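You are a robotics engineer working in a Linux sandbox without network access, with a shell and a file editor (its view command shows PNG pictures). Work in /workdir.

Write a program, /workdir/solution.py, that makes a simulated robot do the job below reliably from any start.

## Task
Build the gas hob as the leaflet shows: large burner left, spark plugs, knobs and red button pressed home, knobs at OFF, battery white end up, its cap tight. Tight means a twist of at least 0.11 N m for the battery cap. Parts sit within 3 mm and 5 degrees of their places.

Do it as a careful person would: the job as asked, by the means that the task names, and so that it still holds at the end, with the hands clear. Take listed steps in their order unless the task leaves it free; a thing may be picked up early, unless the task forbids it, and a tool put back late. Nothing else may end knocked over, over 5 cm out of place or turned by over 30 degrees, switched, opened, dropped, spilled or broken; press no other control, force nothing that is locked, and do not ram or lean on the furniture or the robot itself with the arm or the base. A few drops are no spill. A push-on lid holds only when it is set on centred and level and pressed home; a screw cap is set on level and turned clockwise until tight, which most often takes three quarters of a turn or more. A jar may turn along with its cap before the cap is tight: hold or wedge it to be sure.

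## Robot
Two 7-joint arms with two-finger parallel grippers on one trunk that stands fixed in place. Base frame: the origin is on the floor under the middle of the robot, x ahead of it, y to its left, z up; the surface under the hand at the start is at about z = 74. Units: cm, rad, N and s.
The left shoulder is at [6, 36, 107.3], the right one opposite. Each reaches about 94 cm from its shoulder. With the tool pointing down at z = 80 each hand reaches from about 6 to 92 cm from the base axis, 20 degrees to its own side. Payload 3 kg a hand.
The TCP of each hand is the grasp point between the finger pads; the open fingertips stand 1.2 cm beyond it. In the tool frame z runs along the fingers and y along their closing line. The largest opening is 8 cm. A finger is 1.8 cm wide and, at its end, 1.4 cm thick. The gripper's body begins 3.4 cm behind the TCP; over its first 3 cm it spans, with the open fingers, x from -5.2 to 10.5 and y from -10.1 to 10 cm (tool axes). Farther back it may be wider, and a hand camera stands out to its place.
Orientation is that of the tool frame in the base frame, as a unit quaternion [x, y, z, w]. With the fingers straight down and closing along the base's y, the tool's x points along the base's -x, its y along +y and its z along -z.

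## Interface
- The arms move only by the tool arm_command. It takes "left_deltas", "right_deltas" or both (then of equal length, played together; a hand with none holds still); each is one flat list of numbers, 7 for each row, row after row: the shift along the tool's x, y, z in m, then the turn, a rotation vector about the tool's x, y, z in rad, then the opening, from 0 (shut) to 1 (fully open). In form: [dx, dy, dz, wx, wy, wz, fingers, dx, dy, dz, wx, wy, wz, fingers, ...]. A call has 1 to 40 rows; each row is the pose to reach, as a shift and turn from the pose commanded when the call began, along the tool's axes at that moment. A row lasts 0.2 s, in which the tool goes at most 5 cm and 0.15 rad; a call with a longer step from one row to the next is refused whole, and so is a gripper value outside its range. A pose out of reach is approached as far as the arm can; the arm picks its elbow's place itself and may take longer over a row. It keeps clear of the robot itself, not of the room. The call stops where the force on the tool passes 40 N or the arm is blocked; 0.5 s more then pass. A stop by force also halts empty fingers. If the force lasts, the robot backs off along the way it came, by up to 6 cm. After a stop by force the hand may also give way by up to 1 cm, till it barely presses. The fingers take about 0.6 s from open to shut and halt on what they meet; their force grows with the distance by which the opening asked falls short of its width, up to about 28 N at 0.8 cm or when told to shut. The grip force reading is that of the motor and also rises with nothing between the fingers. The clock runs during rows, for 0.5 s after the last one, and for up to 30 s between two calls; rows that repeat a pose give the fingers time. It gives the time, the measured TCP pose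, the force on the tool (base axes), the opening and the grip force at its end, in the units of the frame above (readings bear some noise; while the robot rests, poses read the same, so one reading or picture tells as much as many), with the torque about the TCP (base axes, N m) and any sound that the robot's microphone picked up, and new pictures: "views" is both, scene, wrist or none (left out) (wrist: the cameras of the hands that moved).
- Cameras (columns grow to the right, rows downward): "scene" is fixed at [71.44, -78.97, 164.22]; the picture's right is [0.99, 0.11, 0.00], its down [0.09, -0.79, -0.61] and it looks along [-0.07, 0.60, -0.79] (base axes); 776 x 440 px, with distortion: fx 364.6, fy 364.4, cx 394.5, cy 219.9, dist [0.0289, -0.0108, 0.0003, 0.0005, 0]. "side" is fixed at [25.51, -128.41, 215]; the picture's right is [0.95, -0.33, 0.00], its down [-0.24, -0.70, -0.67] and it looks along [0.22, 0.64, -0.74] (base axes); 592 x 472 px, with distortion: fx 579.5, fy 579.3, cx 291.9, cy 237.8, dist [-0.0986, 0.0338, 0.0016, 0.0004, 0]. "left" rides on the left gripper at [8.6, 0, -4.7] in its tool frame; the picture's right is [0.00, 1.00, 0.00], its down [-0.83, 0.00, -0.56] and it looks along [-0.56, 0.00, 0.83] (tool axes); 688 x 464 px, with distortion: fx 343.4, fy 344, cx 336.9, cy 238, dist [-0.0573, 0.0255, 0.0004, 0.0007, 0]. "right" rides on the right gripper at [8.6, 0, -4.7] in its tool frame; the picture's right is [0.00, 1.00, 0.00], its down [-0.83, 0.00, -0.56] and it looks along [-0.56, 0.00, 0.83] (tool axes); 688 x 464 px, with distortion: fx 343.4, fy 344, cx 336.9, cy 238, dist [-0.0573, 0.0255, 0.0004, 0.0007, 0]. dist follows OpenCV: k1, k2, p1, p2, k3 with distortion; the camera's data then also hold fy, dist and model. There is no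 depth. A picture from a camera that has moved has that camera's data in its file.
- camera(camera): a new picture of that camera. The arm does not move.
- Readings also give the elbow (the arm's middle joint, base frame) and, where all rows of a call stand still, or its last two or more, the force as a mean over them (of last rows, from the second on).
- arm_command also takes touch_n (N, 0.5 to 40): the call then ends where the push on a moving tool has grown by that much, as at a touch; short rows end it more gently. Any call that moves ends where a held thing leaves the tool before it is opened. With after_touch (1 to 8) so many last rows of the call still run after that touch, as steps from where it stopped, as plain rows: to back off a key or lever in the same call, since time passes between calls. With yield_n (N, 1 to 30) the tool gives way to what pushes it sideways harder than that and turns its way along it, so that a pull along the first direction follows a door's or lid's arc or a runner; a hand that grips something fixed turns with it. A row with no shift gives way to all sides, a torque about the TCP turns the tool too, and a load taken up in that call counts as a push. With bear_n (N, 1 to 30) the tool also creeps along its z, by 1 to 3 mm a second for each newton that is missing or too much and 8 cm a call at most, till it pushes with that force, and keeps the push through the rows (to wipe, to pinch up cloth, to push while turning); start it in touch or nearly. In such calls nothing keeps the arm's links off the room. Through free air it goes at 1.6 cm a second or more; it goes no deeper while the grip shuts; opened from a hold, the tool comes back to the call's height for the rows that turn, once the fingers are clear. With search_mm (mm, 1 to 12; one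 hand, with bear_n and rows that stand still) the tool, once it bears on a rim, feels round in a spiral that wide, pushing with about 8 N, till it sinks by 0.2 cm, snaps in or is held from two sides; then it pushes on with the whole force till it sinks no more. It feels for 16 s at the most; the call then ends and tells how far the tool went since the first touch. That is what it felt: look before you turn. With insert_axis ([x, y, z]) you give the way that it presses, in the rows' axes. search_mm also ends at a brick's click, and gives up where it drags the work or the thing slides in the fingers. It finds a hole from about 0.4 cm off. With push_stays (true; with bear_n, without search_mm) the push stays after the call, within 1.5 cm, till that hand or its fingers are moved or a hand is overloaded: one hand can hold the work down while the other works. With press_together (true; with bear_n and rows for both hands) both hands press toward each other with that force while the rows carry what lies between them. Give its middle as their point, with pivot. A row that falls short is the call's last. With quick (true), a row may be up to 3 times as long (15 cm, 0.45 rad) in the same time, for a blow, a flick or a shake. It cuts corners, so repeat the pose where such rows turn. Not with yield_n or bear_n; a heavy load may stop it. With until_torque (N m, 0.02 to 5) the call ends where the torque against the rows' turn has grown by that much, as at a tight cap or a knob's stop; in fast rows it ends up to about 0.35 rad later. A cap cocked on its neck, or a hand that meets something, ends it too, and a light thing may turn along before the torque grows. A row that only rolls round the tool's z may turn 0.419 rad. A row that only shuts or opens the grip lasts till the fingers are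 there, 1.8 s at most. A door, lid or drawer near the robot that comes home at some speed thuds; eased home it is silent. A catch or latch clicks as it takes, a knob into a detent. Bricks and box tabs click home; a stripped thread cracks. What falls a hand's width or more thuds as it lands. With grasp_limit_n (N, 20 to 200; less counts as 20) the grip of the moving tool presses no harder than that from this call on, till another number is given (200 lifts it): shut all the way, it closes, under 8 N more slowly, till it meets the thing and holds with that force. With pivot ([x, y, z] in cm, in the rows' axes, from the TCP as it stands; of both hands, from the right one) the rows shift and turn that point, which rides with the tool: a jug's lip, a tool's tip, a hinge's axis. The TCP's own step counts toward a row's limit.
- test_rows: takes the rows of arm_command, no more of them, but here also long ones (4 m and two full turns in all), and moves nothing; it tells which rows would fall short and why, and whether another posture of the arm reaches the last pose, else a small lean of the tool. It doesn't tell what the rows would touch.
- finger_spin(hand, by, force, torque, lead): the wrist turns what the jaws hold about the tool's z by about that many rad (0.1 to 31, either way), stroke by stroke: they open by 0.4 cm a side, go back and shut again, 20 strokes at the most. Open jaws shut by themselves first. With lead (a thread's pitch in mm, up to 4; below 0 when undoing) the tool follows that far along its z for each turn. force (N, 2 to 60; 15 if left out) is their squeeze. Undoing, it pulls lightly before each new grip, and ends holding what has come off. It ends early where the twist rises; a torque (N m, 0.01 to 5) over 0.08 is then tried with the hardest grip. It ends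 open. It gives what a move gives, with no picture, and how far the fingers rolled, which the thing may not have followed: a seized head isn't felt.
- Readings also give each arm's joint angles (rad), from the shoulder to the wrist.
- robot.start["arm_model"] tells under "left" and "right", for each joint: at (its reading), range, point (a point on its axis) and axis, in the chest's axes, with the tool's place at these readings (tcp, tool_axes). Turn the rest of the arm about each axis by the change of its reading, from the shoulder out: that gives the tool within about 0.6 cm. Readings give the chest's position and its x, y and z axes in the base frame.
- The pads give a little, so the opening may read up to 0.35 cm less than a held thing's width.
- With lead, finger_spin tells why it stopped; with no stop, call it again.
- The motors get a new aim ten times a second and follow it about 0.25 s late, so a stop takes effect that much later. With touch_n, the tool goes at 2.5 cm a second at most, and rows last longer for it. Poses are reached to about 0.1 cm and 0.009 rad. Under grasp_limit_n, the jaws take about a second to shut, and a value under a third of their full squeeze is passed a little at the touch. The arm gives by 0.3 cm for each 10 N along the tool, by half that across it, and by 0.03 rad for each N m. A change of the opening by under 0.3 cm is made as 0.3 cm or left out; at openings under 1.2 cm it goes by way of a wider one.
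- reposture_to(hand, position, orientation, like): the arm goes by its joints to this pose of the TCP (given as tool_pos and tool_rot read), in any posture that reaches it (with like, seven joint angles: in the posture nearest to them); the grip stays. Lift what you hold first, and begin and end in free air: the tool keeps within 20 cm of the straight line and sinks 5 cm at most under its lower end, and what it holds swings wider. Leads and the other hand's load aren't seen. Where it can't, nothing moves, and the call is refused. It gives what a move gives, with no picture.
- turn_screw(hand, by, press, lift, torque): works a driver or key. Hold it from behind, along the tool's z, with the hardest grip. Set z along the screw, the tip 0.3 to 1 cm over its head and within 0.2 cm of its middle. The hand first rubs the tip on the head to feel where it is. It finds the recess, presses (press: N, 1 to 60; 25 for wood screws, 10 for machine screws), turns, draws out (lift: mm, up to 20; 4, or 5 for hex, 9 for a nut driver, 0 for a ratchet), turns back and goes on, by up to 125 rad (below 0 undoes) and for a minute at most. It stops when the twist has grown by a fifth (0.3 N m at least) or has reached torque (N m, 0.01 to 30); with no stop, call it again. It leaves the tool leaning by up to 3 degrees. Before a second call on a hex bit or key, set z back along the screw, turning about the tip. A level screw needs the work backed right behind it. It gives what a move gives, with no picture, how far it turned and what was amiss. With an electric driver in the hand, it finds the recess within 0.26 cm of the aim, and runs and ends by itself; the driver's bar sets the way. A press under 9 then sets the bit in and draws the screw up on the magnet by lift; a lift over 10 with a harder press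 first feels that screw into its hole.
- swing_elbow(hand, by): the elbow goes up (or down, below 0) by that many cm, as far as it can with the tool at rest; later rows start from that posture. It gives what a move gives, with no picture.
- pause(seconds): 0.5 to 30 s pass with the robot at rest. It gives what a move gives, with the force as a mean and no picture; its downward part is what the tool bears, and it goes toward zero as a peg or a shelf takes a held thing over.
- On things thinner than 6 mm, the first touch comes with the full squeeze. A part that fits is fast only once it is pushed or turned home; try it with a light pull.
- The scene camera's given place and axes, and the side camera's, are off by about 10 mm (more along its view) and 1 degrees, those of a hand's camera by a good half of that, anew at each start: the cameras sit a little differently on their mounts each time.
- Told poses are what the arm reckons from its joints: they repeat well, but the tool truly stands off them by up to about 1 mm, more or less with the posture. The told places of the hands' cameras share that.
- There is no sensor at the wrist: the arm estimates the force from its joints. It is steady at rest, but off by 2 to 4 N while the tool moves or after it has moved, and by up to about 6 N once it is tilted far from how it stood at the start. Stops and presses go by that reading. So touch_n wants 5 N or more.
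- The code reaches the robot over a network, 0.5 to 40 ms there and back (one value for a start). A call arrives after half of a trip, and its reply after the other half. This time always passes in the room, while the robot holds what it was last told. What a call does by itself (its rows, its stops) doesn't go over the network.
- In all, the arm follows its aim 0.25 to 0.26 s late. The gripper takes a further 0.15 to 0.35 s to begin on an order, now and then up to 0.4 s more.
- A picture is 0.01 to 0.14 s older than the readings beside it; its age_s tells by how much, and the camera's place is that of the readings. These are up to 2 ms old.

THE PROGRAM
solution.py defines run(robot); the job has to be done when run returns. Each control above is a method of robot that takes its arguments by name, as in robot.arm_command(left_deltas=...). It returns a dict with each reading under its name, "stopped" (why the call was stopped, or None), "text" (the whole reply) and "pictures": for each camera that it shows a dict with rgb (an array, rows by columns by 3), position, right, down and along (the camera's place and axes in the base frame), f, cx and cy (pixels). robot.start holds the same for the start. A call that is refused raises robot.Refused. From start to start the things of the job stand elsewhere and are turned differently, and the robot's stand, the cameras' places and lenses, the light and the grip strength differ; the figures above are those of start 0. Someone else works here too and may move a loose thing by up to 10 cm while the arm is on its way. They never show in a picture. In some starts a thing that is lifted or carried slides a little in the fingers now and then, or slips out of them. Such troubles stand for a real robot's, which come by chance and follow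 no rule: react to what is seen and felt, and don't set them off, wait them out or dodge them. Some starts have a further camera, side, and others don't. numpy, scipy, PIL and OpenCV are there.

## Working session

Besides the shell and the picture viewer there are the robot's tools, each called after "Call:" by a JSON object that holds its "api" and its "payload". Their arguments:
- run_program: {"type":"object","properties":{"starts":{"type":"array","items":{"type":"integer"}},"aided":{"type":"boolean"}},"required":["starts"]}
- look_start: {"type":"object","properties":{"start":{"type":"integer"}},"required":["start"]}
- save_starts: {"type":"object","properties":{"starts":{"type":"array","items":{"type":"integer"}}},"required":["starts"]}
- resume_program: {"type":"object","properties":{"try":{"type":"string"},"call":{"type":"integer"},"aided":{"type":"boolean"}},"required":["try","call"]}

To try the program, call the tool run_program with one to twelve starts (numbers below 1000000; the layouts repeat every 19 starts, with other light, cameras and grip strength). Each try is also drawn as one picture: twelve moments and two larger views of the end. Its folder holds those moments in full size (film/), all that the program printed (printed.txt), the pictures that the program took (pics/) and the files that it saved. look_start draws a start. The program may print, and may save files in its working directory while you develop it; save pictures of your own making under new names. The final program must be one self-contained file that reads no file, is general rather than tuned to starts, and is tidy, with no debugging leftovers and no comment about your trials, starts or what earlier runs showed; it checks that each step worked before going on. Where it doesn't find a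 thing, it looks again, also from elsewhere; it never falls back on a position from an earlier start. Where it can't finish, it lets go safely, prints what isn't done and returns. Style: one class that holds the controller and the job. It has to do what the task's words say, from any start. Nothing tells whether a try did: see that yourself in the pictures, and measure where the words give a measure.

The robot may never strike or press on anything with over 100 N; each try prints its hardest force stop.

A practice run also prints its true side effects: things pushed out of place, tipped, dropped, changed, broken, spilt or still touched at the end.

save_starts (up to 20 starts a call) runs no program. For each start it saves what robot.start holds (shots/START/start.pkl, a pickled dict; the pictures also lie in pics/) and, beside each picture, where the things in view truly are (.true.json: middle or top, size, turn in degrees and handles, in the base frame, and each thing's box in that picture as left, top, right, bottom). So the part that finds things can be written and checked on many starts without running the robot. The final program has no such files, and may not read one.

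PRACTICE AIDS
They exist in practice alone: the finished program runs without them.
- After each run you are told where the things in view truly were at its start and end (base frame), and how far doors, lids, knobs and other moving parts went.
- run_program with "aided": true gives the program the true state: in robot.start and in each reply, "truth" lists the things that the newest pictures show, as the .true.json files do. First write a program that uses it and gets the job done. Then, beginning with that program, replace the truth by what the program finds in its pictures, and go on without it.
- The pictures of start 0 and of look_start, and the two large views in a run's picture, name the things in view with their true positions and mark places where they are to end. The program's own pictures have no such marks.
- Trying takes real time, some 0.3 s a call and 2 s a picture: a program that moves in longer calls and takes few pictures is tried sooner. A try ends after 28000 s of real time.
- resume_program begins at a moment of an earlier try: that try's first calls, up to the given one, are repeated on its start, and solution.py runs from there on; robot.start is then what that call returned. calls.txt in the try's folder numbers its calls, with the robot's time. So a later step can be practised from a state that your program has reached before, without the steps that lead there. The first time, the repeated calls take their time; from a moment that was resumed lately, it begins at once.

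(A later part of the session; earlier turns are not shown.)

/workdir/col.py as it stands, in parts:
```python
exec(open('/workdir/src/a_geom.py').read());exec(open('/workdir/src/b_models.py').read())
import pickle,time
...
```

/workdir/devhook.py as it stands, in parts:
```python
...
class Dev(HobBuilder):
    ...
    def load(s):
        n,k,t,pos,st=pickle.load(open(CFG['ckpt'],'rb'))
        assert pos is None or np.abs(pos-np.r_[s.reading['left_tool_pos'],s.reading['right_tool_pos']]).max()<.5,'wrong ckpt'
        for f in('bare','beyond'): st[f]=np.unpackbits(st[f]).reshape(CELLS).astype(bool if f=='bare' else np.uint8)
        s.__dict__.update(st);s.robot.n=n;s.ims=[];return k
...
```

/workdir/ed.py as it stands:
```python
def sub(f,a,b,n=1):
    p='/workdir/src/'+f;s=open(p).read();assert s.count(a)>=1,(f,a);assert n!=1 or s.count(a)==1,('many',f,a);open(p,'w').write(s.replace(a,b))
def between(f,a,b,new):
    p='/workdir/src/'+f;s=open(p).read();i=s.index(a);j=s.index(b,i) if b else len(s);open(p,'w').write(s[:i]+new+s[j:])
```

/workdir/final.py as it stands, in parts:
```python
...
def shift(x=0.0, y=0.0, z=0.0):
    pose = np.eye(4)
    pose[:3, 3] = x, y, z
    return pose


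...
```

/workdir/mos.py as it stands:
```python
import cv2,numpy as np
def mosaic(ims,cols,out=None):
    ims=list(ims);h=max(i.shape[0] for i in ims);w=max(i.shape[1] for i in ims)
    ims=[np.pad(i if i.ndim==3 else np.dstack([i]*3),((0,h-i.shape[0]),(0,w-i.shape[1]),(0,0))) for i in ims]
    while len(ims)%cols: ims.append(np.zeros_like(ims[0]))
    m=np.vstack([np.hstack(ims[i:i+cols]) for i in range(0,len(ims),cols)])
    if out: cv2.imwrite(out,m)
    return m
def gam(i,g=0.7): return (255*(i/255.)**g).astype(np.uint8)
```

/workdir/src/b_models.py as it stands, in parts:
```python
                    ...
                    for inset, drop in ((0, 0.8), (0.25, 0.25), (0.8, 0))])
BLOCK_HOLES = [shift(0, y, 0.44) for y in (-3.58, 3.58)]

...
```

```bash
cd /workdir && sed -n 471,950p src/f_job.py
```

```text
                         for pitch in range(-24, 25, 6)]
                found += scan(plumb, poses[4][:3, 3], 0.6, [(shape, pose) for pose in poses])
            for _, start in sorted(found, key=lambda entry: -entry[0])[:5]:
                start = DOWN @ start
                start[1, 3] = held.pose[1, 3]
                rival = fitted(start, (0.1, 0.03, 0.1, 0.01, 0.1, 0.05), (4, 3, 2, 1.5, 1.2))
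                if rival[0] > max(score, bar):
                    score, pose = rival
        self.note("held", 0.0, score, (pose - held.pose)[:3, 3].round(2), (rotvec(pose @ inverse(held.pose)) / DEG).round(1))
        self.show(view, held.name, view.tool @ pose, ())
        if score < 0.48:
            raise Setback(f"the {held.name} does not lie in the fingers as it should")
        held.pose = pose

    def track_hob(self, view):
        """How well the hob shows in this picture, and its pose there."""
        others = self.screens()[1:]
        if self.held:
            others.append((KINDS[self.held.name].shape, view.tool @ self.held.pose))
        pose = fit_pose([view], HOB, self.hob, (0.1, 0.1, 0.01, 0, 0, 0.003), others, (6, 4, 2.5, 1.5, 1.2))
        score = agreement(view, HOB, pose, others, 1.5)[0]
        self.note("hob", score, (pose - self.hob)[:3, 3].round(2), (heading(pose) - heading(self.hob)) / DEG)
        return score, pose

    # ------------------------------------------------------------ planning

    def maps_at(self, name, pose, *without):
        """Height maps with a tight, a fair and a wide margin around a part's place."""
        hollow = None if name in ("drip bowl", "pan support") or lean(pose) > 0.1 else (pose, KINDS[name].radius + 0.35)
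        return [self.height_map(margin, without, hollow) for margin in MARGINS]

    def cheapest(self, hand, hold, poses, maps):
        """The least (cost, pose) for the hand at a part in one of the poses; what was tried in vain costs more."""
        fingers, best = finger_skin(hold.ready, hold.width), (np.inf, None)
        strains = [(strain(hand, pose @ hold.pose), pose) for pose in poses]
        for cost, pose in sorted(strains, key=lambda entry: entry[0]):
            if cost >= best[0]:
                break
            tool = pose @ hold.pose
            cost += 8 * abs(tool[2, 1]) + max(strain(hand, shift(z=9) @ tool) - 9, 0)
            cost += sum(1.5 for other in self.tried if apart(other, tool) < 2 and angle_between(other, tool) < 35 * DEG)
            for heights, room, penalty in zip(maps, (0.15, 0.4, 0.8), (np.inf, 1.5, 0.5)):
                if (headroom(heights, tool, fingers) < 0.02 or headroom(heights, tool, BODY_SKIN) < room
                        or headroom(heights, shift(*wrist_of(hand, tool)), WRIST_SKIN) < room):
                    cost += penalty
                    break
            if cost < best[0]:
                best = cost, pose
        return best

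    def takings(self, thing, source, wanted):
        """Each (cost, hand, hold, turn of the source) by which a thing can be taken, for the holds that are wanted."""
        maps = self.maps_at(thing.name, source, thing)
        for hold in sorted(HOLDS[thing.name] + grabs(thing.name, source), key=lambda hold: hold.cost):
            for hand in HANDS:
                if wanted(hold):
                    poses = [source] if hold.fixed else variants(thing.name, source)
                    cost, start = self.cheapest(hand, hold, poses, maps)
                    if start is not None:
                        yield cost + hold.cost, hand, hold, start

    def plan(self, thing, goal, source=None, rough=False):
        """The best hand, hold and turns for taking a thing to a goal, or None."""
        maps, best = self.maps_at(thing.name, goal, thing), Record(cost=9.0 + 3 * (lean(thing.pose) > 0.5))

        def wanted(hold):
            return hold.cost < best.cost and (rough or not hold.rough) and lean(hold.pose @ DOWN) < 54 * DEG

        for taking, hand, hold, start in self.takings(thing, thing.pose if source is None else source, wanted):
            if taking < best.cost:
                setting, end = self.cheapest(hand, hold, variants(thing.name, goal), maps)
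                if taking + setting < best.cost:
                    best = Record(cost=taking + setting, thing=thing, hand=hand, hold=hold, source=start, goal=end)
        return best if hasattr(best, "hand") else None

    def free_spots(self, name, *near):
        """Upright poses on bare table, those with much room and near the given poses first; then some on the hob."""
        heights = self.height_map(0)
        free = (heights < TABLE + 0.1) & (grown(self.beyond, 16) == 0)
        room = (cv2.distanceTransform(free.astype(np.uint8), cv2.DIST_L2, 5) * CELL - KINDS[name].radius)[::8, ::8]
        points = cell_points(TABLE)[::8, ::8]
        costs = np.mean([np.linalg.norm(points - pose[:3, 3], axis=-1) for pose in near], axis=0)
        costs -= 2 * np.minimum(room, 9)
        costs[room < (4.5 if KINDS[name].slender else 1.5)] = np.inf
        spots = []
        while len(spots) < 8 and costs.min() < np.inf:
            point = points[np.unravel_index(costs.argmin(), costs.shape)]
            costs[np.linalg.norm(points - point, axis=-1) < 8] = np.inf
            spots.append(shift(*point))
        return spots + [self.hob @ shift(-11, y, 0) for y in (14.5, -14.5, 4.2, -4.2) if KINDS[name].slender]

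    def relay(self, thing, goal):
        """A plan that takes a thing to a spot from which it can reach the goal, or None."""
        for spot in self.free_spots(thing.name, thing.pose, goal):
            for yaw in np.arange(0, KINDS[thing.name].period or 0.1, 45 * DEG):
                plan = self.plan(thing, spot @ turn(z=yaw), rough=True)
                if plan and self.plan(thing, goal, plan.goal):
                    return plan
        return None

    def landings(self, name, options, maps, near):
        """Plans for setting a part down, the best first, from (cost, hand, hold, source) options.

        A slender part that stays lying is laid across the arm's line, from where it is best stood up.
        """
        spots, ways = self.free_spots(name, near), []
        for cost, hand, hold, source in options:
            for more, attitude in let_downs(name, hold)[:8]:
                fits = moved(attitude @ hold.pose, BODY_SKIN)[:, 2].min() > 0.15
                ways += [(cost + more + 0.5 * k, hand, hold, source, attitude, spot) for k, spot in enumerate(spots)
                         if (fits if spot[2, 3] == TABLE else lean(attitude) < 0.1)]
        for cost, hand, hold, source, attitude, spot in sorted(ways, key=lambda way: way[0])[:5000]:
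            poses = [spot @ turn(z=yaw * DEG) @ attitude for yaw in range(0, 360, 30)]
            if KINDS[name].slender and lean(attitude) > 1:
                across = turn(z=bearing(hand, spot) - HANDS[hand] * np.pi / 2)[:3, 0]
                poses = [pose for pose in poses if pose[:3, 2] @ across > 0.75]
            setting, goal = self.cheapest(hand, hold, poses, maps)
            if setting < 4:
                yield Record(cost=cost, hand=hand, hold=hold, source=source, goal=goal)

    def righting(self, thing, goal=None):
        """A plan that sets a fallen or cornered part down as nearly upright as can be, in the open; or None.

        A slender one goes by preference to a place from which it can be taken to the goal.
        """
        maps, plans = [self.height_map(margin, [thing]) for margin in MARGINS], []
        for dearest in (LAST_RESORT, np.inf):
            options = self.takings(thing, thing.pose, lambda hold: hold.cost < dearest)
            for plan in itertools.islice(self.landings(thing.name, options, maps, thing.pose), 150):
                plan.thing = thing
                if goal is None or not KINDS[thing.name].slender:
                    return plan
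                if not any(apart(plan.goal, other.goal) < 2 and plan.hand == other.hand for other in plans):
                    plans.append(plan)
                    if self.plan(thing, goal, plan.goal):
                        return plan
            if plans:
                return plans[0]
        return None

    def pushing(self, thing):
        """A plan that pushes a part from where no hold reaches it toward more open ground, or None."""
        name, maps = thing.name, [self.height_map(margin, [thing]) for margin in MARGINS]
        points, options = moved(thing.pose, SKINS[name][::7]), []
        level = (np.abs(self.height_map(0, [thing]) - points[:, 2].min()) < 0.45) & (grown(self.beyond, 20) == 0)
        room = cv2.distanceTransform(level.astype(np.uint8), cv2.DIST_L2, 5) * CELL
        for way in [turn(z=yaw * DEG)[:3, 0] for yaw in range(0, 360, 15)]:
            rooms = [room[cell_of(points + length * way)].min() for length in np.arange(0, 14)]
            lengths = list(itertools.takewhile(lambda length: rooms[length] >= min(rooms[0], 0.5), range(2, 14)))
            options += [(min(rooms[length], 6) - 0.15 * length, length, way) for length in lengths[::2]
                        if rooms[length] > rooms[0] + 0.4]
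        for _, length, way in sorted(options, key=lambda option: -option[0])[:60]:
            path = [shift(*gone * way) @ thing.pose for gone in np.linspace(0, length, length + 1)]
            for hold, hand in itertools.product(shoves(name, thing.pose, way), HANDS):
                if all(self.cheapest(hand, hold, [pose], maps)[0] < 4 for pose in path):
                    return Record(thing=thing, hand=hand, hold=hold, source=path[0], goal=path[-1])
        return None

    def clearing(self, thing):
        """A plan that takes the nearest loose part out of a thing's way, or None."""
        neighbours = [(apart(other.pose, thing.pose) - KINDS[other.name].radius, other) for other in self.others(thing)
                      if other.name in HOLDS and not other.fitted]
        for gap, other in sorted(neighbours, key=lambda entry: entry[0]):
            if gap < 12 and (gap < 6 or KINDS[other.name].height > 4):
                spots = [spot for spot in self.free_spots(other.name, other.pose)
                         if apart(spot, thing.pose) > 12 + KINDS[other.name].radius]
                plan = first(self.plan(other, spot, rough=True) for spot in spots) or self.righting(other)
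                if plan:
                    return plan
        return None

    # ------------------------------------------------------------ taking and setting down

    def take(self, plan):
        hand, thing, hold = plan.hand, plan.thing, plan.hold
        self.note("plan", thing.name, hand, plan.cost, *[(stance(hand, p @ hold.pose) * [1, 1, 1, 57.3, 57.3, 57.3]).round(0) for p in (plan.source, plan.goal)])
        self.openings[hand], before = hold.ready, thing.pose
        self.tried.append(plan.source @ hold.pose)
        if not self.close_look(self.look(hand, shift(z=9) @ plan.source @ hold.pose), thing):
            self.forget(thing, doubted=True)
            raise Setback(f"the {thing.name} is not where it was")
        if angle_between(before, thing.pose) > 10 * DEG:
            raise Setback(f"the {thing.name} has turned")
        source = thing.pose @ inverse(before) @ plan.source
        grasp = source @ hold.pose
        clear = moved(source, SKINS[thing.name])[:, 2].max() - moved(grasp, finger_skin(hold.ready))[:, 2].min() + 0.6
        self.move(hand, shift(z=clear + 1) @ grasp, shift(z=clear) @ grasp)
        self.settle(hand, shift(z=clear) @ grasp)
        if not self.descend(hand, grasp):
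            self.forget(thing)
            raise Setback(f"the hand met something at the {thing.name}")
        self.settle(hand, grasp)
        self.set_opening(hand, hold.grip)
        opening = self.reading[f"{hand}_opening"]
        self.note("gripped", opening, (self.tool(hand) - grasp)[:3, 3].round(2), self.reading[f"{hand}_ft_force"])
        if not (0.3 < opening < hold.ready - 0.3 if hold.fixed else abs(opening - hold.width + 0.1) < 0.4):
            self.forget(thing, doubted=True)
            self.set_opening(hand, hold.ready)
            raise Setback(f"the {thing.name} was missed")
        pose = inverse(self.tool(hand)) @ source
        pose[1, 3] = inverse(hold.pose)[1, 3]
        self.things = self.others(thing)
        self.tried.pop()
        self.held = Record(name=thing.name, hand=hand, hold=hold, pose=pose)
        self.move(hand, shift(z=2) @ grasp, pace=1.0)

    def push(self, plan):
        """Push a part along with the shut fingers."""
        hand, start, end = plan.hand, plan.source @ plan.hold.pose, plan.goal @ plan.hold.pose
        self.note("plan push", plan.thing.name, hand, *[(stance(hand, p) * [1, 1, 1, 57.3, 57.3, 57.3]).round(0) for p in (start, end)])
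        self.openings[hand] = 0.0
        self.tried.append(start)
        self.travel(hand, shift(z=6) @ start)
        self.settle(hand, shift(z=6) @ start)
        if self.descend(hand, start):
            self.move(hand, end, pace=0.5, touch_n=12)
        self.move(hand, shift(z=7) @ self.tool(hand), pace=2)
        self.forget(plan.thing)

    def reachable_turn(self, goal):
        """The goal, turned if need be so that the hand has room there with the part as it now lies; or None."""
        held = self.held
        hold = altered(held.hold, pose=inverse(held.pose))
        if angle_between(hold.pose, held.hold.pose) < 3 * DEG:
            return goal
        return self.cheapest(held.hand, hold, variants(held.name, goal), self.maps_at(held.name, goal))[1]

    def line_up(self, goal, above):
        """Bring the held part just over its goal; that goal as the hand's camera shows it."""
        hand, hob = self.held.hand, self.hob
        for attempt in range(5):
            view = self.look(hand, shift(z=above + 1.0) @ hob @ inverse(self.hob) @ goal @ inverse(self.held.pose))
            self.track_held(view)
            score, hob = self.track_hob(view)
            if score < 0.38 and attempt == 0:
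                if self.follow_hob():
                    raise Setback("the hob has been shifted")
                continue
            goal = self.reachable_turn(goal)
            if goal is None:
                raise Setback(f"the {self.held.name} has slid too far in the fingers")
            seen = hob @ inverse(self.hob) @ goal
            tool = seen @ inverse(self.held.pose)
            if apart(tool, view.tool) < 0.5 and angle_between(tool, view.tool) < 4 * DEG:
                self.command(hand, [shift(z=above + 0.6) @ tool, shift(z=above + 0.2) @ tool])
                self.settle(hand, shift(z=above + 0.2) @ tool)
                return seen
        raise Setback(f"the {self.held.name} could not be lined up")

    def gap(self, goal):
        """How far the held part is above its goal."""
        return (self.tool(self.held.hand) @ self.held.pose - goal)[2, 3]

    def lower(self, goal):
        """Lower the held part until it rests."""
        hand, self.snapped = self.held.hand, False
        self.move(hand, shift(z=-0.15) @ goal @ inverse(self.held.pose), pace=0.25, touch_n=10)
        self.note("lowered", (self.tool(hand) @ self.held.pose - goal)[:3, 3].round(2), self.reading[f"{hand}_ft_force"])
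        if self.gap(goal) > 0.12:
            self.bear(hand, 7)
            self.note("borne", (self.tool(hand) @ self.held.pose - goal)[:3, 3].round(2), self.reading[f"{hand}_ft_force"])

    def let_go(self, pose):
        """Open the fingers on a part that rests at the pose and draw back; the thing and a picture of it."""
        held = self.held
        self.ease(held.hand)
        self.held, thing = None, Record(name=held.name, pose=pose, fitted=False)
        self.things.append(thing)
        self.set_opening(held.hand, held.hold.ready)
        tool = self.tool(held.hand)
        self.note("opened", (tool @ held.pose - pose)[:3, 3].round(2), self.reading[f"{held.hand}_ft_force"])
        self.move(held.hand, shift(z=2) @ tool, shift(z=8) @ tool, pace=2.5, views="wrist")
        return thing, self.view(held.hand)

    def set_down(self, spot):
        """Put the held part down by feel."""
        held = self.held
        self.travel(held.hand, shift(z=1.2) @ spot @ inverse(held.pose))
        self.settle(held.hand, shift(z=1.2) @ spot @ inverse(held.pose))
        self.lower(spot)
        thing, view = self.let_go(spot)
        if held.hold.rough or lean(spot) > 3 * DEG or not self.close_look(view, thing):
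            self.forget(thing)

    def put_aside(self):
        """Set the held part down on the nearest spot that will do."""
        held, maps = self.held, [self.height_map(margin) for margin in MARGINS]
        options = [(0, held.hand, altered(held.hold, pose=inverse(held.pose)), None)]
        plan = first(self.landings(held.name, options, maps, self.tool(held.hand)))
        if plan is None:
            raise Setback(f"there is no room to put the {held.name} down")
        self.set_down(plan.goal)

    # ------------------------------------------------------------ fitting the parts

    def seat_part(self, step, goal):
        """Bring the held part home; where it then sits."""
        hand, pressing = self.held.hand, step.way == "press"
        for _ in range(3):
            seat = self.line_up(goal, step.above - LEFT_TO_GO[step.way])
            self.lower(seat)
            if pressing:
                self.bear(hand, 12, 20, 26, 30)
                self.note("pressed", (self.tool(hand) @ self.held.pose - seat)[:3, 3].round(2), self.reading[f"{hand}_ft_force"])
            if self.gap(seat) > 0.2 and not self.snapped:
                self.bear(hand, 28 if pressing else 8, search_mm=3)
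                self.note("searched", (self.tool(hand) @ self.held.pose - seat)[:3, 3].round(2), self.reading[f"{hand}_ft_force"])
            down = self.gap(seat) < 0.25
            self.ease(hand)
            if self.snapped or down and (not pressing or self.holds_fast()):
                return seat
        self.tried.append(self.tool(hand))
        raise Setback(f"the {step.name} does not go onto its seat")

    def holds_fast(self):
        """Try the held part with a light pull."""
        hand = self.held.hand
        start, slack = self.tool(hand), self.reading[f"{hand}_ft_force"][2]
        self.command(hand, [shift(z=0.17) @ start] + [shift(z=0.35) @ start] * 3)
        pull, rise = slack - self.reading[f"{hand}_ft_force"][2], (self.tool(hand) - start)[2, 3]
        self.note("pulled", pull, rise)
        self.command(hand, [shift(z=-0.35) @ self.tool(hand)])
        return pull > 4 and rise < 0.1

    def start_thread(self, seat):
        """Turn the held cap onto its thread."""
        hand, axis = self.held.hand, shift(*seat[:3, 3])
        turns = [axis @ turn(z=-angle) @ inverse(axis) @ self.tool(hand) for angle in np.arange(0.1, 0.85, 0.1)]
        self.command(hand, turns, bear_n=5)

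    def tighten(self, hand, seat):
        """Turn the cap clockwise, stroke by stroke, until it keeps resisting with well over the twist asked."""
        grip, middle = shift(*seat[:3, 3]) @ shift(z=1.2 + FINGERTIP), -HANDS[hand] * 40 * DEG
        total, stops, resistances = 0.0, [], []
        self.openings[hand] = 4.2
        self.travel(hand, shift(z=2.5) @ grip @ aim(middle + 1.2))
        while total < 34:
            start = shift(z=max(0.3 - total / 60, 0)) @ grip @ aim(middle + 1.2)
            self.move(hand, start)
            self.settle(hand, start)
            self.set_opening(hand, 0)
            if abs(self.reading[f"{hand}_opening"] - 2.9) > 0.3:
                self.set_opening(hand, 4.2)
                raise Setback("the battery cap is not on its neck")
            slack, before = self.reading[f"{hand}_moment"][2], stance(hand, self.tool(hand))[3]
            turns = [self.tool(hand) @ turn(z=angle) for angle in np.arange(0.12, 2.41, 0.12)]
            stops.append(not self.command(hand, turns, until_torque=0.33))
            if stops[-1]:
                self.command(hand, [self.tool(hand) @ turn(z=angle) for angle in (0.04, 0.08, 0.12, 0.12, 0.12)])
            total += before - stance(hand, self.tool(hand))[3]
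            resistances.append(self.reading[f"{hand}_moment"][2] - slack)
            self.note("stroke", total, resistances[-1], self.reading[f"{hand}_ft_force"])
            self.set_opening(hand, 4.2)
            if sum(stops[-3:]) == 3 or total > 20 and np.mean(resistances[-4:]) > 0.18:
                self.move(hand, shift(z=3) @ self.tool(hand), shift(z=8) @ grip @ aim(middle), views="wrist")
                return self.view(hand)
        raise Setback("the battery cap does not come tight")

    def misfit(self, views, thing, seat):
        """How well a part near its seat shows in the pictures, and its pose counted from the seat."""
        others, sort, fits = self.screens(thing), KINDS[thing.name], []
        seen = self.track_hob(views[0])[1] @ inverse(self.hob) @ seat
        for yaw in (0, -14, 14, -30, 30) if sort.period else (0,):
            pose = fit_pose(views, sort.shape, seen @ turn(z=yaw * DEG), (0.1, 0.1, 0.1, 0.03, 0.03, 0.1), others, WIDE)
            fits.append((np.mean([agreement(view, sort.shape, pose, others, 1.5)[0] for view in views]), pose))
        score, pose = best_of(fits)
        error = inverse(seen) @ pose
        self.note("check", score, error[:3, 3].round(2), (rotvec(error) / DEG).round(1))
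        self.show(views[-1], thing.name, pose, others)
        return score, error

    def sits_right(self, view, thing, seat):
        """Measure a part on the hob, in doubt from a second side too; True if it is on its seat."""
        score, error = self.misfit([view], thing, seat)
        if score > 0.68 and misplacement(thing.name, error) < 0.8:
            return True
        score, error = self.misfit([view, self.look_again(view, middle_of(thing.name, seat))], thing, seat)
        return score > 0.6 and misplacement(thing.name, error) < 1

    def assemble(self, step, plan):
        self.take(plan)
        seen = self.seat_part(step, plan.goal)
        if step.way == "screw":
            self.start_thread(seen)
        seat = variant_near(step.name, self.hob @ step.seat, plan.goal)
        thing, view = self.let_go(seat)
        try:
            if step.way == "screw":
                view = self.tighten(plan.hand, self.track_hob(view)[1] @ step.seat)
            thing.fitted = self.sits_right(view, thing, seat)
        finally:
            if not thing.fitted:
                self.forget(thing)
        if not thing.fitted:
            raise Setback(f"the {step.name} does not sit right")

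    def rearrange(self, things, goal):
        """Move one of the things, or something in its way, so that it comes nearer to being fitted."""
        plan = (first(self.relay(thing, goal) for thing in things if lean(thing.pose) < 0.5)
                or first(self.righting(thing, goal) for thing in things) or first(map(self.clearing, things)))
        if plan:
            self.take(plan)
            return self.set_down(plan.goal)
        plan = first(map(self.pushing, things))
        if plan:
            return self.push(plan)
        for thing in things:
            self.forget(thing, doubted=True)
        raise Setback(f"the {things[0].name} cannot be reached")

    def fit_part(self, step):
        """Do one step of the leaflet, by way of a free spot where no single hold serves."""
        for _ in range(6):
            if self.held:
                self.put_aside()
            if self.upset:
                self.follow_hob()
            self.find_lost(step.name)
            things, seat = self.loose(step.name), self.hob @ step.seat
            for thing in things:
                if step.way in ("set", "drop") and misplacement(step.name, inverse(seat) @ thing.pose) < 0.6:
                    thing.fitted = True
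                    return
            goal = shift(z=LEFT_TO_GO[step.way]) @ seat
            plans = list(filter(None, (self.plan(thing, goal) for thing in things)))
            if plans:
                plan = min(plans, key=lambda plan: plan.cost + 0.01 * apart(plan.source, plan.goal))
                return self.assemble(step, plan)
            self.rearrange(things, goal)
        raise Setback(f"the {step.name} cannot be brought to its seat")

    def persist(self, action, *arguments, attempts=10):
        """Try an action until it works; False if it never does."""
        self.tried, self.doubts = [], []
        for _ in range(attempts):
            try:
                action(*arguments)
                return True
            except (Setback, ValueError, IndexError, cv2.error) as setback:
                print(f"Setback: {setback}")
                self.upset = True
                self.note("SETBACK", str(setback), setback)
        return False

    def withdraw(self):
        """Leave both hands empty and clear of the work."""
        if self.held:
            self.put_aside()
        for hand in sorted(HANDS, key=lambda hand: -apart(self.tool(hand), rest_pose(hand))):
            self.park(hand)

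    def let_go_here(self):
        """Lower the held part until it touches something, and open the fingers."""
        hand, held = self.held.hand, self.held
        pose = self.tool(hand) @ held.pose
        self.move(hand, shift(z=TABLE - moved(pose, SKINS[held.name])[:, 2].min()) @ self.tool(hand), touch_n=8)
        self.let_go(self.tool(hand) @ held.pose)

    def build(self):
        """Do the leaflet's steps in their order, and tell which of them could not be done."""
        left = list(STEPS)
        if self.persist(self.get_bearings):
            while left and self.persist(self.fit_part, left[0]):
                left.pop(0)
        if self.hob is not None and not self.persist(self.withdraw, attempts=3) and self.held:
            self.persist(self.let_go_here, attempts=1)
            self.persist(self.withdraw, attempts=1)
        print("Not fitted: " + ", ".join(step.name for step in left) if left else "The hob is built.")

    def note(self, *words):  # DEV
        pass  # DEV
  # DEV
    def show(self, *words):  # DEV
        pass  # DEV


def run(robot):
    HobBuilder(robot).build()
```

```bash
cd /workdir && echo '{}' > cfg.json && ls shots | tr '\n' ' ' && ls shots/100 shots/100/pics && python3 - <<'E'
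import pickle, json, glob, numpy as np
for s in list(range(100,120)):
    st=pickle.load(open(f'shots/{s}/start.pkl','rb'))
    out=[s, s%19, sorted(st['pictures'])]
    for h in ('left','right'):
        p=st['pictures'][h]
        from scipy.spatial.transform import Rotation as R
        Rm=R.from_quat(st[h+'_tool_rot']).as_matrix()
        m=Rm.T@(np.array(p['position'])-np.array(st[h+'_tool_pos']))
        a=Rm.T@np.array(p['along'])
        out+= [np.round(st[h+'_tool_pos'],0).tolist(), m.round(2).tolist(), a.round(3).tolist(), p['rgb'].shape[:2], round(p['f'])]
    print(*out, np.round(st['chest position'],1))
E
```

```text
0 1 10 100 101 102 103 104 105 106 107 108 109 11 110 111 112 113 114 115 116 117 118 119 12 13 14 15 16 17 18 2 3 4 5 6 7 8 9 shots/100:
pics
start.pkl

shots/100/pics:
000_left.json
000_left.png
000_left.true.json
000_right.json
000_right.png
000_right.true.json
000_scene.json
000_scene.png
000_scene.true.json
000_side.json
000_side.png
000_side.true.json
100 5 ['left', 'right', 'scene', 'side'] [48.0, 6.0, 103.0] [8.65, -0.01, -4.78] [-0.562, 0.001, 0.827] (464, 688) 343 [51.0, -40.0, 106.0] [8.49, 0.0, -4.71] [-0.563, 0.0, 0.827] (464, 688) 343 [  0.    0.  107.3]
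101 6 ['left', 'right', 'scene', 'side'] [55.0, 26.0, 108.0] [8.51, -0.01, -4.76] [-0.563, -0.0, 0.827] (464, 688) 343 [50.0, -20.0, 102.0] [8.59, 0.04, -4.71] [-0.562, -0.001, 0.827] (464, 688) 343 [  0.    0.  107.3]
102 7 ['left', 'right', 'scene', 'side'] [63.0, 20.0, 104.0] [8.55, -0.02, -4.75] [-0.563, 0.0, 0.826] (464, 688) 343 [54.0, -25.0, 101.0] [8.58, 0.03, -4.71] [-0.563, 0.0, 0.826] (464, 688) 343 [ -0.    0.  107.3]
103 8 ['left', 'right', 'scene', 'side'] [66.0, 12.0, 101.0] [8.6, -0.05, -4.78] [-0.562, -0.0, 0.827] (464, 688) 343 [46.0, -36.0, 109.0] [8.54, 0.03, -4.72] [-0.562, -0.002, 0.827] (464, 688) 343 [  0.    0.  107.3]
104 9 ['left', 'right', 'scene', 'side'] [62.0, 29.0, 108.0] [8.62, -0.08, -4.77] [-0.563, 0.001, 0.827] (464, 688) 343 [49.0, -16.0, 108.0] [8.54, 0.04, -4.74] [-0.562, -0.0, 0.827] (464, 688) 343 [  0.    0.  107.3]
105 10 ['left', 'right', 'scene', 'side'] [53.0, 14.0, 104.0] [8.55, 0.07, -4.81] [-0.562, 0.001, 0.827] (464, 688) 343 [49.0, -29.0, 102.0] [8.61, -0.05, -4.69] [-0.562, 0.0, 0.827] (464, 688) 343 [  0.   -0.  107.3]
106 11 ['left', 'right', 'scene', 'side'] [54.0, 22.0, 102.0] [8.59, 0.07, -4.78] [-0.562, 0.001, 0.827] (464, 688) 343 [45.0, -28.0, 103.0] [8.6, -0.06, -4.71] [-0.562, 0.001, 0.827] (464, 688) 343 [ -0.    0.  107.3]
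107 12 ['left', 'right', 'scene', 'side'] [59.0, 18.0, 106.0] [8.63, -0.05, -4.8] [-0.562, -0.001, 0.827] (464, 688) 343 [50.0, -33.0, 105.0] [8.55, 0.0, -4.71] [-0.563, -0.002, 0.826] (464, 688) 343 [ -0.   -0.  107.3]
108 13 ['left', 'right', 'scene', 'side'] [60.0, 13.0, 103.0] [8.53, -0.05, -4.77] [-0.562, -0.001, 0.827] (464, 688) 343 [59.0, -33.0, 106.0] [8.56, 0.05, -4.71] [-0.562, -0.001, 0.827] (464, 688) 343 [ -0.    0.  107.3]
109 14 ['left', 'right', 'scene', 'side'] [61.0, 15.0, 110.0] [8.66, 0.03, -4.79] [-0.563, 0.0, 0.826] (464, 688) 343 [47.0, -42.0, 109.0] [8.57, -0.06, -4.68] [-0.563, 0.001, 0.827] (464, 688) 343 [  0.    0.  107.3]
110 15 ['left', 'right', 'scene', 'side'] [50.0, 15.0, 101.0] [8.52, -0.01, -4.77] [-0.562, -0.001, 0.827] (464, 688) 343 [60.0, -25.0, 108.0] [8.63, 0.04, -4.72] [-0.561, -0.002, 0.828] (464, 688) 343 [  0.   -0.  107.3]
111 16 ['left', 'right', 'scene', 'side'] [59.0, 24.0, 108.0] [8.52, -0.04, -4.79] [-0.562, -0.001, 0.827] (464, 688) 343 [53.0, -31.0, 108.0] [8.59, -0.01, -4.74] [-0.562, -0.001, 0.827] (464, 688) 343 [ -0.   -0.  107.3]
112 17 ['left', 'right', 'scene', 'side'] [67.0, 11.0, 110.0] [8.55, -0.08, -4.8] [-0.562, -0.0, 0.827] (464, 688) 343 [47.0, -24.0, 101.0] [8.57, 0.04, -4.69] [-0.562, -0.001, 0.827] (464, 688) 343 [ -0.   -0.  107.3]
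113 18 ['left', 'right', 'scene', 'side'] [56.0, 11.0, 101.0] [8.61, 0.04, -4.77] [-0.562, 0.001, 0.827] (464, 688) 343 [42.0, -34.0, 101.0] [8.56, -0.04, -4.72] [-0.562, 0.002, 0.827] (464, 688) 343 [  0.   -0.  107.3]
114 0 ['left', 'right', 'scene', 'side'] [65.0, 16.0, 111.0] [8.62, -0.07, -4.76] [-0.562, -0.002, 0.827] (464, 688) 343 [48.0, -26.0, 104.0] [8.19, 0.03, -4.15] [-0.562, -0.001, 0.828] (464, 688) 343 [ -0.   -0.  107.3]
115 1 ['left', 'right', 'scene', 'side'] [55.0, 23.0, 108.0] [8.56, -0.06, -4.79] [-0.563, -0.002, 0.826] (464, 688) 343 [48.0, -20.0, 110.0] [8.55, 0.05, -4.69] [-0.564, -0.001, 0.826] (464, 688) 343 [ -0.    0.  107.3]
116 2 ['left', 'right', 'scene', 'side'] [53.0, 22.0, 111.0] [8.56, -0.09, -4.8] [-0.562, -0.001, 0.827] (464, 688) 343 [57.0, -34.0, 103.0] [8.59, 0.05, -4.72] [-0.562, -0.001, 0.827] (464, 688) 343 [ -0.   -0.  107.3]
117 3 ['left', 'right', 'scene', 'side'] [41.0, 5.0, 105.0] [8.34, 0.02, -4.29] [-0.562, -0.0, 0.827] (464, 688) 343 [37.0, -36.0, 109.0] [8.54, -0.02, -4.72] [-0.561, -0.001, 0.828] (464, 688) 343 [ -0.   -0.  107.3]
118 4 ['left', 'right', 'scene', 'side'] [63.0, 3.0, 109.0] [8.62, 0.03, -4.76] [-0.563, -0.001, 0.826] (464, 688) 343 [44.0, -34.0, 107.0] [8.55, -0.02, -4.71] [-0.562, -0.003, 0.827] (464, 688) 343 [  0.   -0.  107.3]
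119 5 ['left', 'right', 'scene', 'side'] [41.0, 4.0, 110.0] [8.56, 0.05, -4.78] [-0.562, -0.001, 0.827] (464, 688) 343 [54.0, -40.0, 102.0] [8.6, -0.04, -4.71] [-0.562, -0.001, 0.827] (464, 688) 343 [ -0.    0.  107.3]
```

```bash
cd /workdir && python3 - <<'E'
import json, glob, collections
for s in list(range(100,119)):
    things={}
    for f in glob.glob(f'shots/{s}/pics/*.true.json'):
        d=json.load(open(f))
        items=d if isinstance(d,list) else d.get('things',d)
        for t in items:
            things[(t['name'], tuple(round(v) for v in (t.get('middle') or t.get('top'))[:2]))]=t
    if s==100: print(list(things.values())[:3])
    print(s, s%19, [(k[0],(t.get('middle') or t.get('top'))[2]) for k,t in things.items() if 'batt' in k[0] or 'plug' in k[0] or 'block' in k[0] or 'button' in k[0]])
E
```

```text
Traceback (most recent call last):
  File "<stdin>", line 8, in <module>
TypeError: 'NoneType' object is not subscriptable
```

```bash
cd /workdir && head -c 900 shots/113/pics/000_scene.true.json; echo; cat summ.py | head -30
```

```text
{"time_s": 0.0, "things": [{"name": "gas hob", "centre": [61.2, -10.9, 78.2], "size": [36.0, 23.4, 8.4], "yaw": -94.0, "tilt": 0, "foot_top_z": [74.0, 82.4], "box": [386, 132, 504, 262]}, {"name": "drip bowl", "centre": [48.9, 21.9, 74.7], "size": [10.9, 10.9, 1.4], "yaw": -99.0, "tilt": 0, "foot_top_z": [74.0, 75.4], "box": [409, 100, 448, 127]}, {"name": "large burner base", "centre": [76.5, -55.0, 75.2], "size": [5.2, 5.2, 2.4], "yaw": 67.0, "tilt": 0, "foot_top_z": [74.0, 76.4], "box": [480, 356, 508, 384]}, {"name": "large flame ring", "centre": [59.0, 39.6, 74.5], "size": [5.5, 5.5, 1.1], "yaw": 109.0, "tilt": 0, "foot_top_z": [74.0, 75.1], "box": [463, 76, 481, 90]}, {"name": "large burner cap", "centre": [55.4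, -51.3, 74.6], "size": [5.8, 5.8, 1.2], "yaw": 108.0, "tilt": 0, "foot_top_z": [74.0, 75.1], "box": [379, 322, 407, 347]}, {"name": "pan support", "centre": [75.3, 21.0, 76
import json,pickle,glob
for s in range(19):
    st=pickle.load(open(f'shots/{s}/start.pkl','rb'))
    d={}
    for f in glob.glob(f'shots/{s}/pics/*.true.json'):
        for t in json.load(open(f))['things']:
            d[(t['name'],tuple(t['centre']))]=t
    print('start',s,st['left_tool_pos'],st['right_tool_pos'],list(st['pictures']), st['pictures']['scene']['position'], st['pictures']['left']['rgb'].shape, st['pictures']['left']['f'])
    print('   '+'; '.join(f"{k[0]} {k[1][0]},{k[1][1]} y{int(v['yaw'])}" + (f" s{v['size']} z{v['foot_top_z']}" if k[0]=='gas hob' else '') for k,v in sorted(d.items())))
```

```bash
cd /workdir && python3 - <<'E'
import json, glob, collections
for s in list(range(100,119)):
    things={}
    for f in glob.glob(f'shots/{s}/pics/*.true.json'):
        for t in json.load(open(f))['things']:
            things[(t['name'], tuple(t['centre']))]=t
    print(s, s%19, [(k[0],t['centre'],t['tilt']) for k,t in things.items() if 'batt' in k[0] or 'plug' in k[0] or 'block' in k[0] or 'button' in k[0]])
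E
```

```text
100 5 [('igniter battery', [40.8, -17.1, 76.5], 0), ('spark plug', [35.8, -2.2, 76.1], 0)]
101 6 [('igniter battery', [56.1, 10.4, 76.5], 0), ('spark plug', [52.2, 1.4, 76.1], 0)]
102 7 [('igniter battery', [51.3, 5.4, 76.5], 0), ('spark plug', [45.6, 4.7, 76.1], 0)]
103 8 [('igniter battery', [50.3, 6.3, 76.5], 0), ('spark plug', [50.9, -3.4, 76.1], 0)]
104 9 [('igniter battery', [45.4, 7.1, 76.5], 0), ('spark plug', [47.2, 11.7, 76.1], 0)]
105 10 [('igniter battery', [46.0, -13.7, 76.5], 0), ('spark plug', [52.0, -7.7, 76.1], 0)]
106 11 [('igniter battery', [55.5, 2.9, 76.5], 0), ('spark plug', [50.2, 4.9, 76.1], 0)]
107 12 [('igniter battery', [30.4, -4.1, 76.5], 0), ('spark plug', [35.9, -3.0, 76.1], 0)]
108 13 [('igniter battery', [56.4, -5.3, 76.5], 0), ('spark plug', [49.4, -10.7, 76.1], 0)]
109 14 [('igniter battery', [39.9, -14.4, 76.5], 0), ('spark plug', [45.0, -6.3, 76.1], 0)]
110 15 [('igniter battery', [43.4, -10.6, 76.5], 0), ('spark plug', [43.8, 11.4, 76.1], 0)]
111 16 [('igniter battery', [45.9, 9.4, 76.5], 0)]
112 17 [('igniter battery', [40.2, -3.0, 76.5], 0), ('spark plug', [48.6, 6.0, 76.1], 0)]
113 18 [('igniter battery', [40.9, -16.0, 76.9], 0), ('spark plug', [41.5, -12.5, 76.1], 0)]
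114 0 [('igniter battery', [48.4, -1.8, 76.5], 0), ('spark plug', [54.0, -3.3, 76.1], 0)]
115 1 [('igniter battery', [44.7, 7.3, 76.5], 0), ('spark plug', [49.4, 3.1, 76.1], 0)]
116 2 [('igniter battery', [40.1, 16.7, 76.5], 0), ('spark plug', [46.7, 8.3, 76.1], 0)]
117 3 [('igniter battery', [50.7, -15.6, 76.5], 0), ('spark plug', [54.2, -3.7, 76.1], 0)]
118 4 [('igniter battery', [35.6, -17.3, 76.5], 0), ('spark plug', [40.9, -6.7, 76.1], 0)]
```

```bash
cd /workdir && cat devhook.py && cat dev.py | head -120 && cat t_ex.py | head -60 && ls runs/034_start37 | head -20 && grep -n "sighted\|stock\|SETBACK" runs/034_start37/log.txt | head
```

```text
import pickle,time,json,glob,os,re,sys
sys.path.insert(0,'/workdir')
from mos import mosaic,gam
np.set_printoptions(suppress=True,linewidth=200)
class Counting:
    def __init__(s,r): s.r=r;s.n=0;s.start=r.start;s.Refused=r.Refused;s.log=open('log.txt','w')
    def __getattr__(s,k):
        def f(**a):
            s.n+=1;o=getattr(s.r,k)(**a)
            extra=[l for l in o['text'].splitlines() if not re.match(r'(left|right)[_ ]|chest|time_s|stops so far',l)]
            if extra: print('   #%d'%s.n,k,{x:y for x,y in a.items() if 'deltas' not in x},' | '.join(extra)[:400],file=s.log,flush=True)
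            return o
        return f
def overlay(v,shape,pose,others,size=260,pad=25):
    _,_,px,nn=expected(v,shape,pose,others)
    if not len(px): return np.zeros((size,size,3),np.uint8)
    c=(px.min(0)+px.max(0))/2;half=np.ptp(px,axis=0).max()/2+pad;k=size/(2*half)
    A=np.array([[-k,0,size/2+k*c[0]],[0,-k,size/2+k*c[1]]])
    im=gam(cv2.warpAffine(np.clip(v.rgb,0,255).astype(np.uint8)[...,::-1],A,(size,size),flags=cv2.INTER_CUBIC),.7).copy()
    off,con=nearest_edges(v,px,nn,2)
    for p,o,cc in zip(px@A[:,:2].T+A[:,2],off,con):
        cv2.circle(im,(int(p[0]*16),int(p[1]*16)),12,(0,255,0) if abs(o)<1 and cc>.3 else (0,0,255),-1,cv2.LINE_AA,4)
    return im
class Dev(HobBuilder):
    ims=[]
    k=0
    def note(s,*w):
        if w[0]=='SETBACK':
            s.save(s.k)
            if not isinstance(w[2],Setback): import traceback;print('CRASH',''.join(traceback.format_exception(w[2])),file=s.robot.log)
            w=w[:2]
        print('#%d'%s.robot.n,*[round(float(x),2) if isinstance(x,(float,np.floating)) else x for x in w],file=s.robot.log,flush=True)
    def show(s,v,name,pose,others):
        im=overlay(v,KINDS[name].shape,pose,others);cv2.putText(im,'%d'%s.robot.n,(2,14),0,.5,(255,255,0));s.ims.append(im)
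        cv2.imwrite('show_%03d_%d.png'%(s.robot.n,len(s.ims)),im)
    def view(s,hand):
        v=super().view(hand);p=dict(s.reading['pictures'][hand]);p['rgb']=cv2.imencode('.png',p['rgb'])[1]
        pickle.dump((p,{k:x for k,x in s.reading.items() if k!='pictures'},s.state()),open('view_%03d.pkl'%s.robot.n,'wb'));return v
    drop=False
    def truth(s,name):
        T=s.reading.get('truth') or [];T=T.get('things',[]) if isinstance(T,dict) else T
        s.note('TRUTH',[(t['centre'],t.get('yaw'),t.get('tilt')) for t in T if name.split()[-1] in t['name'] and (name.split()[0] in t['name'])])
    def examine(s,name,*a):
        r=super().examine(name,*a)
        if r: s.truth(name)
        return r
    def cross(s,hand,goal,**o):
        if not(s.drop and s.held and s.held.hand==hand and apart(goal,s.tool(hand))>6): return super().cross(hand,goal,**o)
        s.drop=False;got=[];rng=np.random.default_rng(int(s.reading['time_s']*10)+CFG.get('seed',0))
        s.move=lambda h,*p,**k:got.extend(p) or True
        super().cross(hand,goal,**o);del s.move
        steps=route(hand,[s.tool(hand),*got],3.5);k=int(rng.integers(2,max(3,len(steps)-3)));h=s.held
        tilt=turn(y=rng.choice([0,0,.14,-.14]));steps=steps[:k]+[steps[k-1]@tilt]+[p@tilt for p in steps[k:k+2]]
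        if k>25: s.command(hand,steps[:20]);steps=steps[20:];k-=20
        back,rows=inverse(s.tool(hand)),[]
        for i,p in enumerate(steps):
            c=back@p;rows+=[*c[:3,3]/100,*rotvec(c),(s.openings[hand] if i<k else h.hold.ready)/8]
        s.held=None;s.openings[hand]=h.hold.ready
        s.call('arm_command',**{hand+'_deltas':[float(x) for x in rows]},quick=True)
        s.leads[h.name]=middle_of(h.name,s.tool(hand)@h.pose);s.note('DROPPED',h.name,s.leads[h.name].round(1))
        raise Setback('test drop')
    def state(s): return {k:(np.packbits(v) if k in('bare','beyond') else v) for k,v in s.__dict__.items() if k not in('robot','reading')}
    def key(s): return '%.0f_%.0f_%.0f_%.0f'%(*s.reading['left_tool_pos'][:2],*s.reading['right_tool_pos'][:2])
    def save(s,k):
        pickle.dump((s.robot.n,k,s.reading['time_s'],np.r_[s.reading['left_tool_pos'],s.reading['right_tool_pos']],s.state()),open('ckpt_%03d.pkl'%s.robot.n,'wb'))
    def load(s):
        n,k,t,pos,st=pickle.load(open(CFG['ckpt'],'rb'))
        assert pos is None or np.abs(pos-np.r_[s.reading['left_tool_pos'],s.reading['right_tool_pos']]).max()<.5,'wrong ckpt'
        for f in('bare','beyond'): st[f]=np.unpackbits(st[f]).reshape(CELLS).astype(bool if f=='bare' else np.uint8)
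        s.__dict__.update(st);s.robot.n=n;s.ims=[];return k
CFG=json.load(open('/workdir/cfg.json'))
def run(robot):
    t0=time.time();b=Dev(Counting(robot));k0=0
    if robot.start['time_s']>1:
        if isinstance(CFG['ckpt'],list):
            P=np.r_[robot.start['left_tool_pos'],robot.start['right_tool_pos']]
            CFG['ckpt']=min(CFG['ckpt'],key=lambda f:abs(pickle.load(open(f,'rb'))[2]-robot.start['time_s'])+np.abs(pickle.load(open(f,'rb'))[3]-P).sum())
        k0=b.load();b.drop=False
    else:
        b.persist(b.get_bearings);b.note('missing',[n for n in KINDS if b.missing(n)])
    if CFG.get('script'): return exec(open('/workdir/'+CFG['script']).read(),dict(globals(),b=b))
    for k in CFG.get('steps') or range(k0,min(CFG.get('end',len(STEPS)),k0+CFG.get('count',99))):
        b.k=k;b.save(k);b.note('=====',k,STEPS[k].name,'wall',round(time.time()-t0))
        if str(k) in CFG.get('shift',{}):
            dx,dy,w=CFG['shift'][str(k)];new=flat(b.hob[0,3]+dx,b.hob[1,3]+dy,b.hob[2,3],heading(b.hob)+w*DEG)
            for t in b.things:
                if t.fitted: t.pose=new@inverse(b.hob)@t.pose
            b.hob=new;b.note('SHIFTED')
        b.drop=k in CFG.get('drops',[]) and (k>k0 or robot.start['time_s']<1 or CFG.get('dropfirst'))
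        if not b.persist(b.fit_part,STEPS[k],attempts=CFG.get('attempts',10)):
            print('GAVE UP at',k);b.note('GAVE UP',k)
            if not CFG.get('drops'): break
    b.save(k+1)
    b.persist(b.withdraw,attempts=2)
import pickle,glob,json,sys,os
for _f in sorted(glob.glob('/workdir/src/*.py')): exec(open(_f).read())
from mos import mosaic,gam
exec(open('/workdir/devold.py').read())
def reload_view(run,n):
    p,r,st=pickle.load(open(glob.glob('/workdir/runs/%s*/view_%03d.pkl'%(run,n))[0],'rb'))
    b=HobBuilder(Record(start=r));p['rgb']=cv2.imdecode(p['rgb'],1)
    for f in('bare','beyond'): st[f]=np.unpackbits(st[f]).reshape(CELLS).astype(bool if f=='bare' else np.uint8)
    b.__dict__.update(st);b.note=print
    h=min(HANDS,key=lambda h:np.linalg.norm(np.array(r[h+'_tool_pos'])-p['position']));r['pictures']={h:p}
    v=b.view(h);v.raw=p['rgb'];return b,v
from dev import *
import time
exec(open('devhook.py').read().split('class Dev')[0].split('class Counting')[0]);exec('def overlay'+open('devhook.py').read().split('class Dev')[0].split('def overlay')[1])
CASES={'knob':('028_start29',520,521,'knob',(56.8,-15.4),2.72),'base':('028_start29',181,182,'small burner base',(64.4,35.7),2.31),
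 'button':('028_start30',584,585,'red button',(47.4,20),2),'fbase':('028_start29',205,206,'small burner base',(76.4,-21.6),8),
 'fknob':('028_start29',545,546,'knob',(76.4,-21.6),8),'knob7':('028_start29',522,523,'knob',(58.3,-7.7),7),
 'plug':('028_start29',33,34,'spark plug',(50.3,-3.8),2.45),'plug2':('028_start30',31,32,'spark plug',(70,7.4),7),
 'bat':('028_start29',690,691,'battery',(53.2,-18.8),3),'bat2':('027_start28',274,275,'battery',(43.6,6.4),2.9),'bat3':('027_start28',279,280,'battery',(45.7,6.5),2.1),
 'bowl':('028_start29',117,118,'drip bowl',(58.5,-10.5),12),'bezel':('028_start29',479,480,'bezel',(55.5,-12.4),3),
 'bcap':('028_start29',786,787,'battery cap',(54,-41),2.5),'bcap2':('028_start29',900,901,'battery cap',(71,-40),2.5),'button2':('028_start30',629,630,'red button',(62.3,-.7),7),
 'sup':('027_start28',188,189,'pan support',(68.1,-28.7),5.8)}
I=[]
for k in sys.argv[1:] or CASES:
    run,n1,n2,name,c,r=CASES[k];b,v2=reload_view(run,n2);v1=reload_view(run,n1)[1]
    b.look_at=lambda *a,**k:v1;b.look_again=lambda *a,**k:v2;got=[]
    cr=b.credit
    def credit(views,name,pose,*a):
        n=len(b.scores);x=cr(views,name,pose,*a)
        if n==0: got.clear()
        if len(b.scores)>n: got.append((b.scores[-1][1],pose))
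        return x
    b.credit=credit;b.note=lambda *w:print(k,re.sub(r"array|[\[\]()',]|np.float64","",' '.join(map(str,w[4:]))),end=' ');t=time.time()
    ok=b.examine(name,np.r_[c,TABLE+.7],r);print(ok,'%.0fs'%(time.time()-t))
    if got:
        pose=b.things[-1].pose if ok else best_of(got)[1];oth=b.screens(b.things[-1]) if ok else b.screens()
        if len(sys.argv)>1 and len(sys.argv)<6: print('   agree',[np.round(agreement(v,KINDS[name].shape,pose,oth),2) for v in(v1,v2)],'like',[round(likeness(v,name,pose,oth),2) for v in(v1,v2)],[np.bincount(v.tints[silhouette(v,KINDS[name].shape,pose)>0],minlength=6) for v in(v1,v2)])
        for v in(v1,v2):
            im=overlay(v,KINDS[name].shape,pose,oth,200,14);cv2.putText(im,k,(2,14),0,.5,(255,255,0));I.append(im)
if I: mosaic(I,min(6,len(I)),'v/a.png')
calls.txt
ckpt_022.pkl
ckpt_040.pkl
ckpt_059.pkl
ckpt_071.pkl
ckpt_080.pkl
ckpt_1002.pkl
ckpt_1012.pkl
ckpt_1123.pkl
ckpt_1130.pkl
ckpt_117.pkl
ckpt_1171.pkl
ckpt_154.pkl
ckpt_188.pkl
ckpt_220.pkl
ckpt_240.pkl
ckpt_250.pkl
ckpt_261.pkl
ckpt_280.pkl
ckpt_305.pkl
56:#80 SETBACK the hob has been shifted
62:#90 stock small flame ring 0.9
63:#90 stock knob 0.82
64:#90 stock large burner cap 0.94
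65:#90 stock pan support 0.82
66:#90 stock battery cap 0.79
67:#90 stock block 0.88
68:#90 sighted drip bowl 1.04 [ 48.2 -40.   74. ]
103:#117 SETBACK the drip bowl does not go onto its seat
143:#154 SETBACK the drip bowl does not go onto its seat
```

```bash
cd /workdir && ls runs/034_start37/view_0[0-3]*.pkl && head -12 runs/034_start37/log.txt && python3 - <<'E'
import sys; sys.path.insert(0,'/workdir')
from ed import *
sub('b_models.py','''BLOCK_HOLES = [shift(0, y, 0.44) for y in (-3.58, 3.58)]''','''BLOCK_HOLES = [(name, shift(0, y, 0.44)) for name, y in (("spark plug", -3.58), ("battery", 0), ("spark plug", 3.58))]''')
E
grep -n "BLOCK_HOLES" src/*.py
```

```text
runs/034_start37/view_002.pkl
runs/034_start37/view_004.pkl
runs/034_start37/view_005.pkl
runs/034_start37/view_006.pkl
runs/034_start37/view_007.pkl
runs/034_start37/view_008.pkl
runs/034_start37/view_009.pkl
runs/034_start37/view_010.pkl
runs/034_start37/view_011.pkl
runs/034_start37/view_012.pkl
runs/034_start37/view_014.pkl
runs/034_start37/view_015.pkl
runs/034_start37/view_016.pkl
runs/034_start37/view_017.pkl
runs/034_start37/view_018.pkl
runs/034_start37/view_019.pkl
runs/034_start37/view_020.pkl
runs/034_start37/view_021.pkl
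runs/034_start37/view_022.pkl
runs/034_start37/view_024.pkl
runs/034_start37/view_031.pkl
runs/034_start37/view_032.pkl
#3 elbow left 10.85 [-13.1, 40.91, 133.29]
#22 missing ['battery']
#22 ===== 0 spark plug wall 113
#22 plan spark plug right 0.29 [ 41. -13.  78.  35.   0.   0.] [67. -3. 84. 26.  0.  0.]
#24 close look 0.81 [-0.04  0.05  0.  ] 0.06
#24 close look 0.94 [0.03 0.02 0.  ] 0.0
#29 gripped 0.6 [-0.04 -0.02  0.05] [0.1, -1.6, 2.8]
#31 held 0.0 0.71 [-0.27 -0.01 -0.01] [ 0.1 -4.7  0. ]
#31 hob 0.9 [-0.09 -0.04 -0.01] 0.01
#32 held 0.0 0.66 [ 0.01 -0.01 -0.  ] [0.  0.9 0. ]
#32 hob 0.89 [-0.11 -0.05 -0.01] -0.01
   #34 arm_command {'touch_n': 10} stopped in row 5 (right hand): the force on the tool changed by as much as was asked; the commanded pose now lies on the row's line, as far along as the tool got
src/b_models.py:57:BLOCK_HOLES = [(name, shift(0, y, 0.44)) for name, y in (("spark plug", -3.58), ("battery", 0), ("spark plug", 3.58))]
src/f_job.py:288:                        for block in self.loose("block") for hole in BLOCK_HOLES]
src/f_job.py:331:        for pose in [block.pose @ hole for block in self.loose("block") for hole in BLOCK_HOLES]:
src/f_job.py:431:                  and min(apart(thing.pose, block.pose @ hole) for hole in BLOCK_HOLES) < 0.6]
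```

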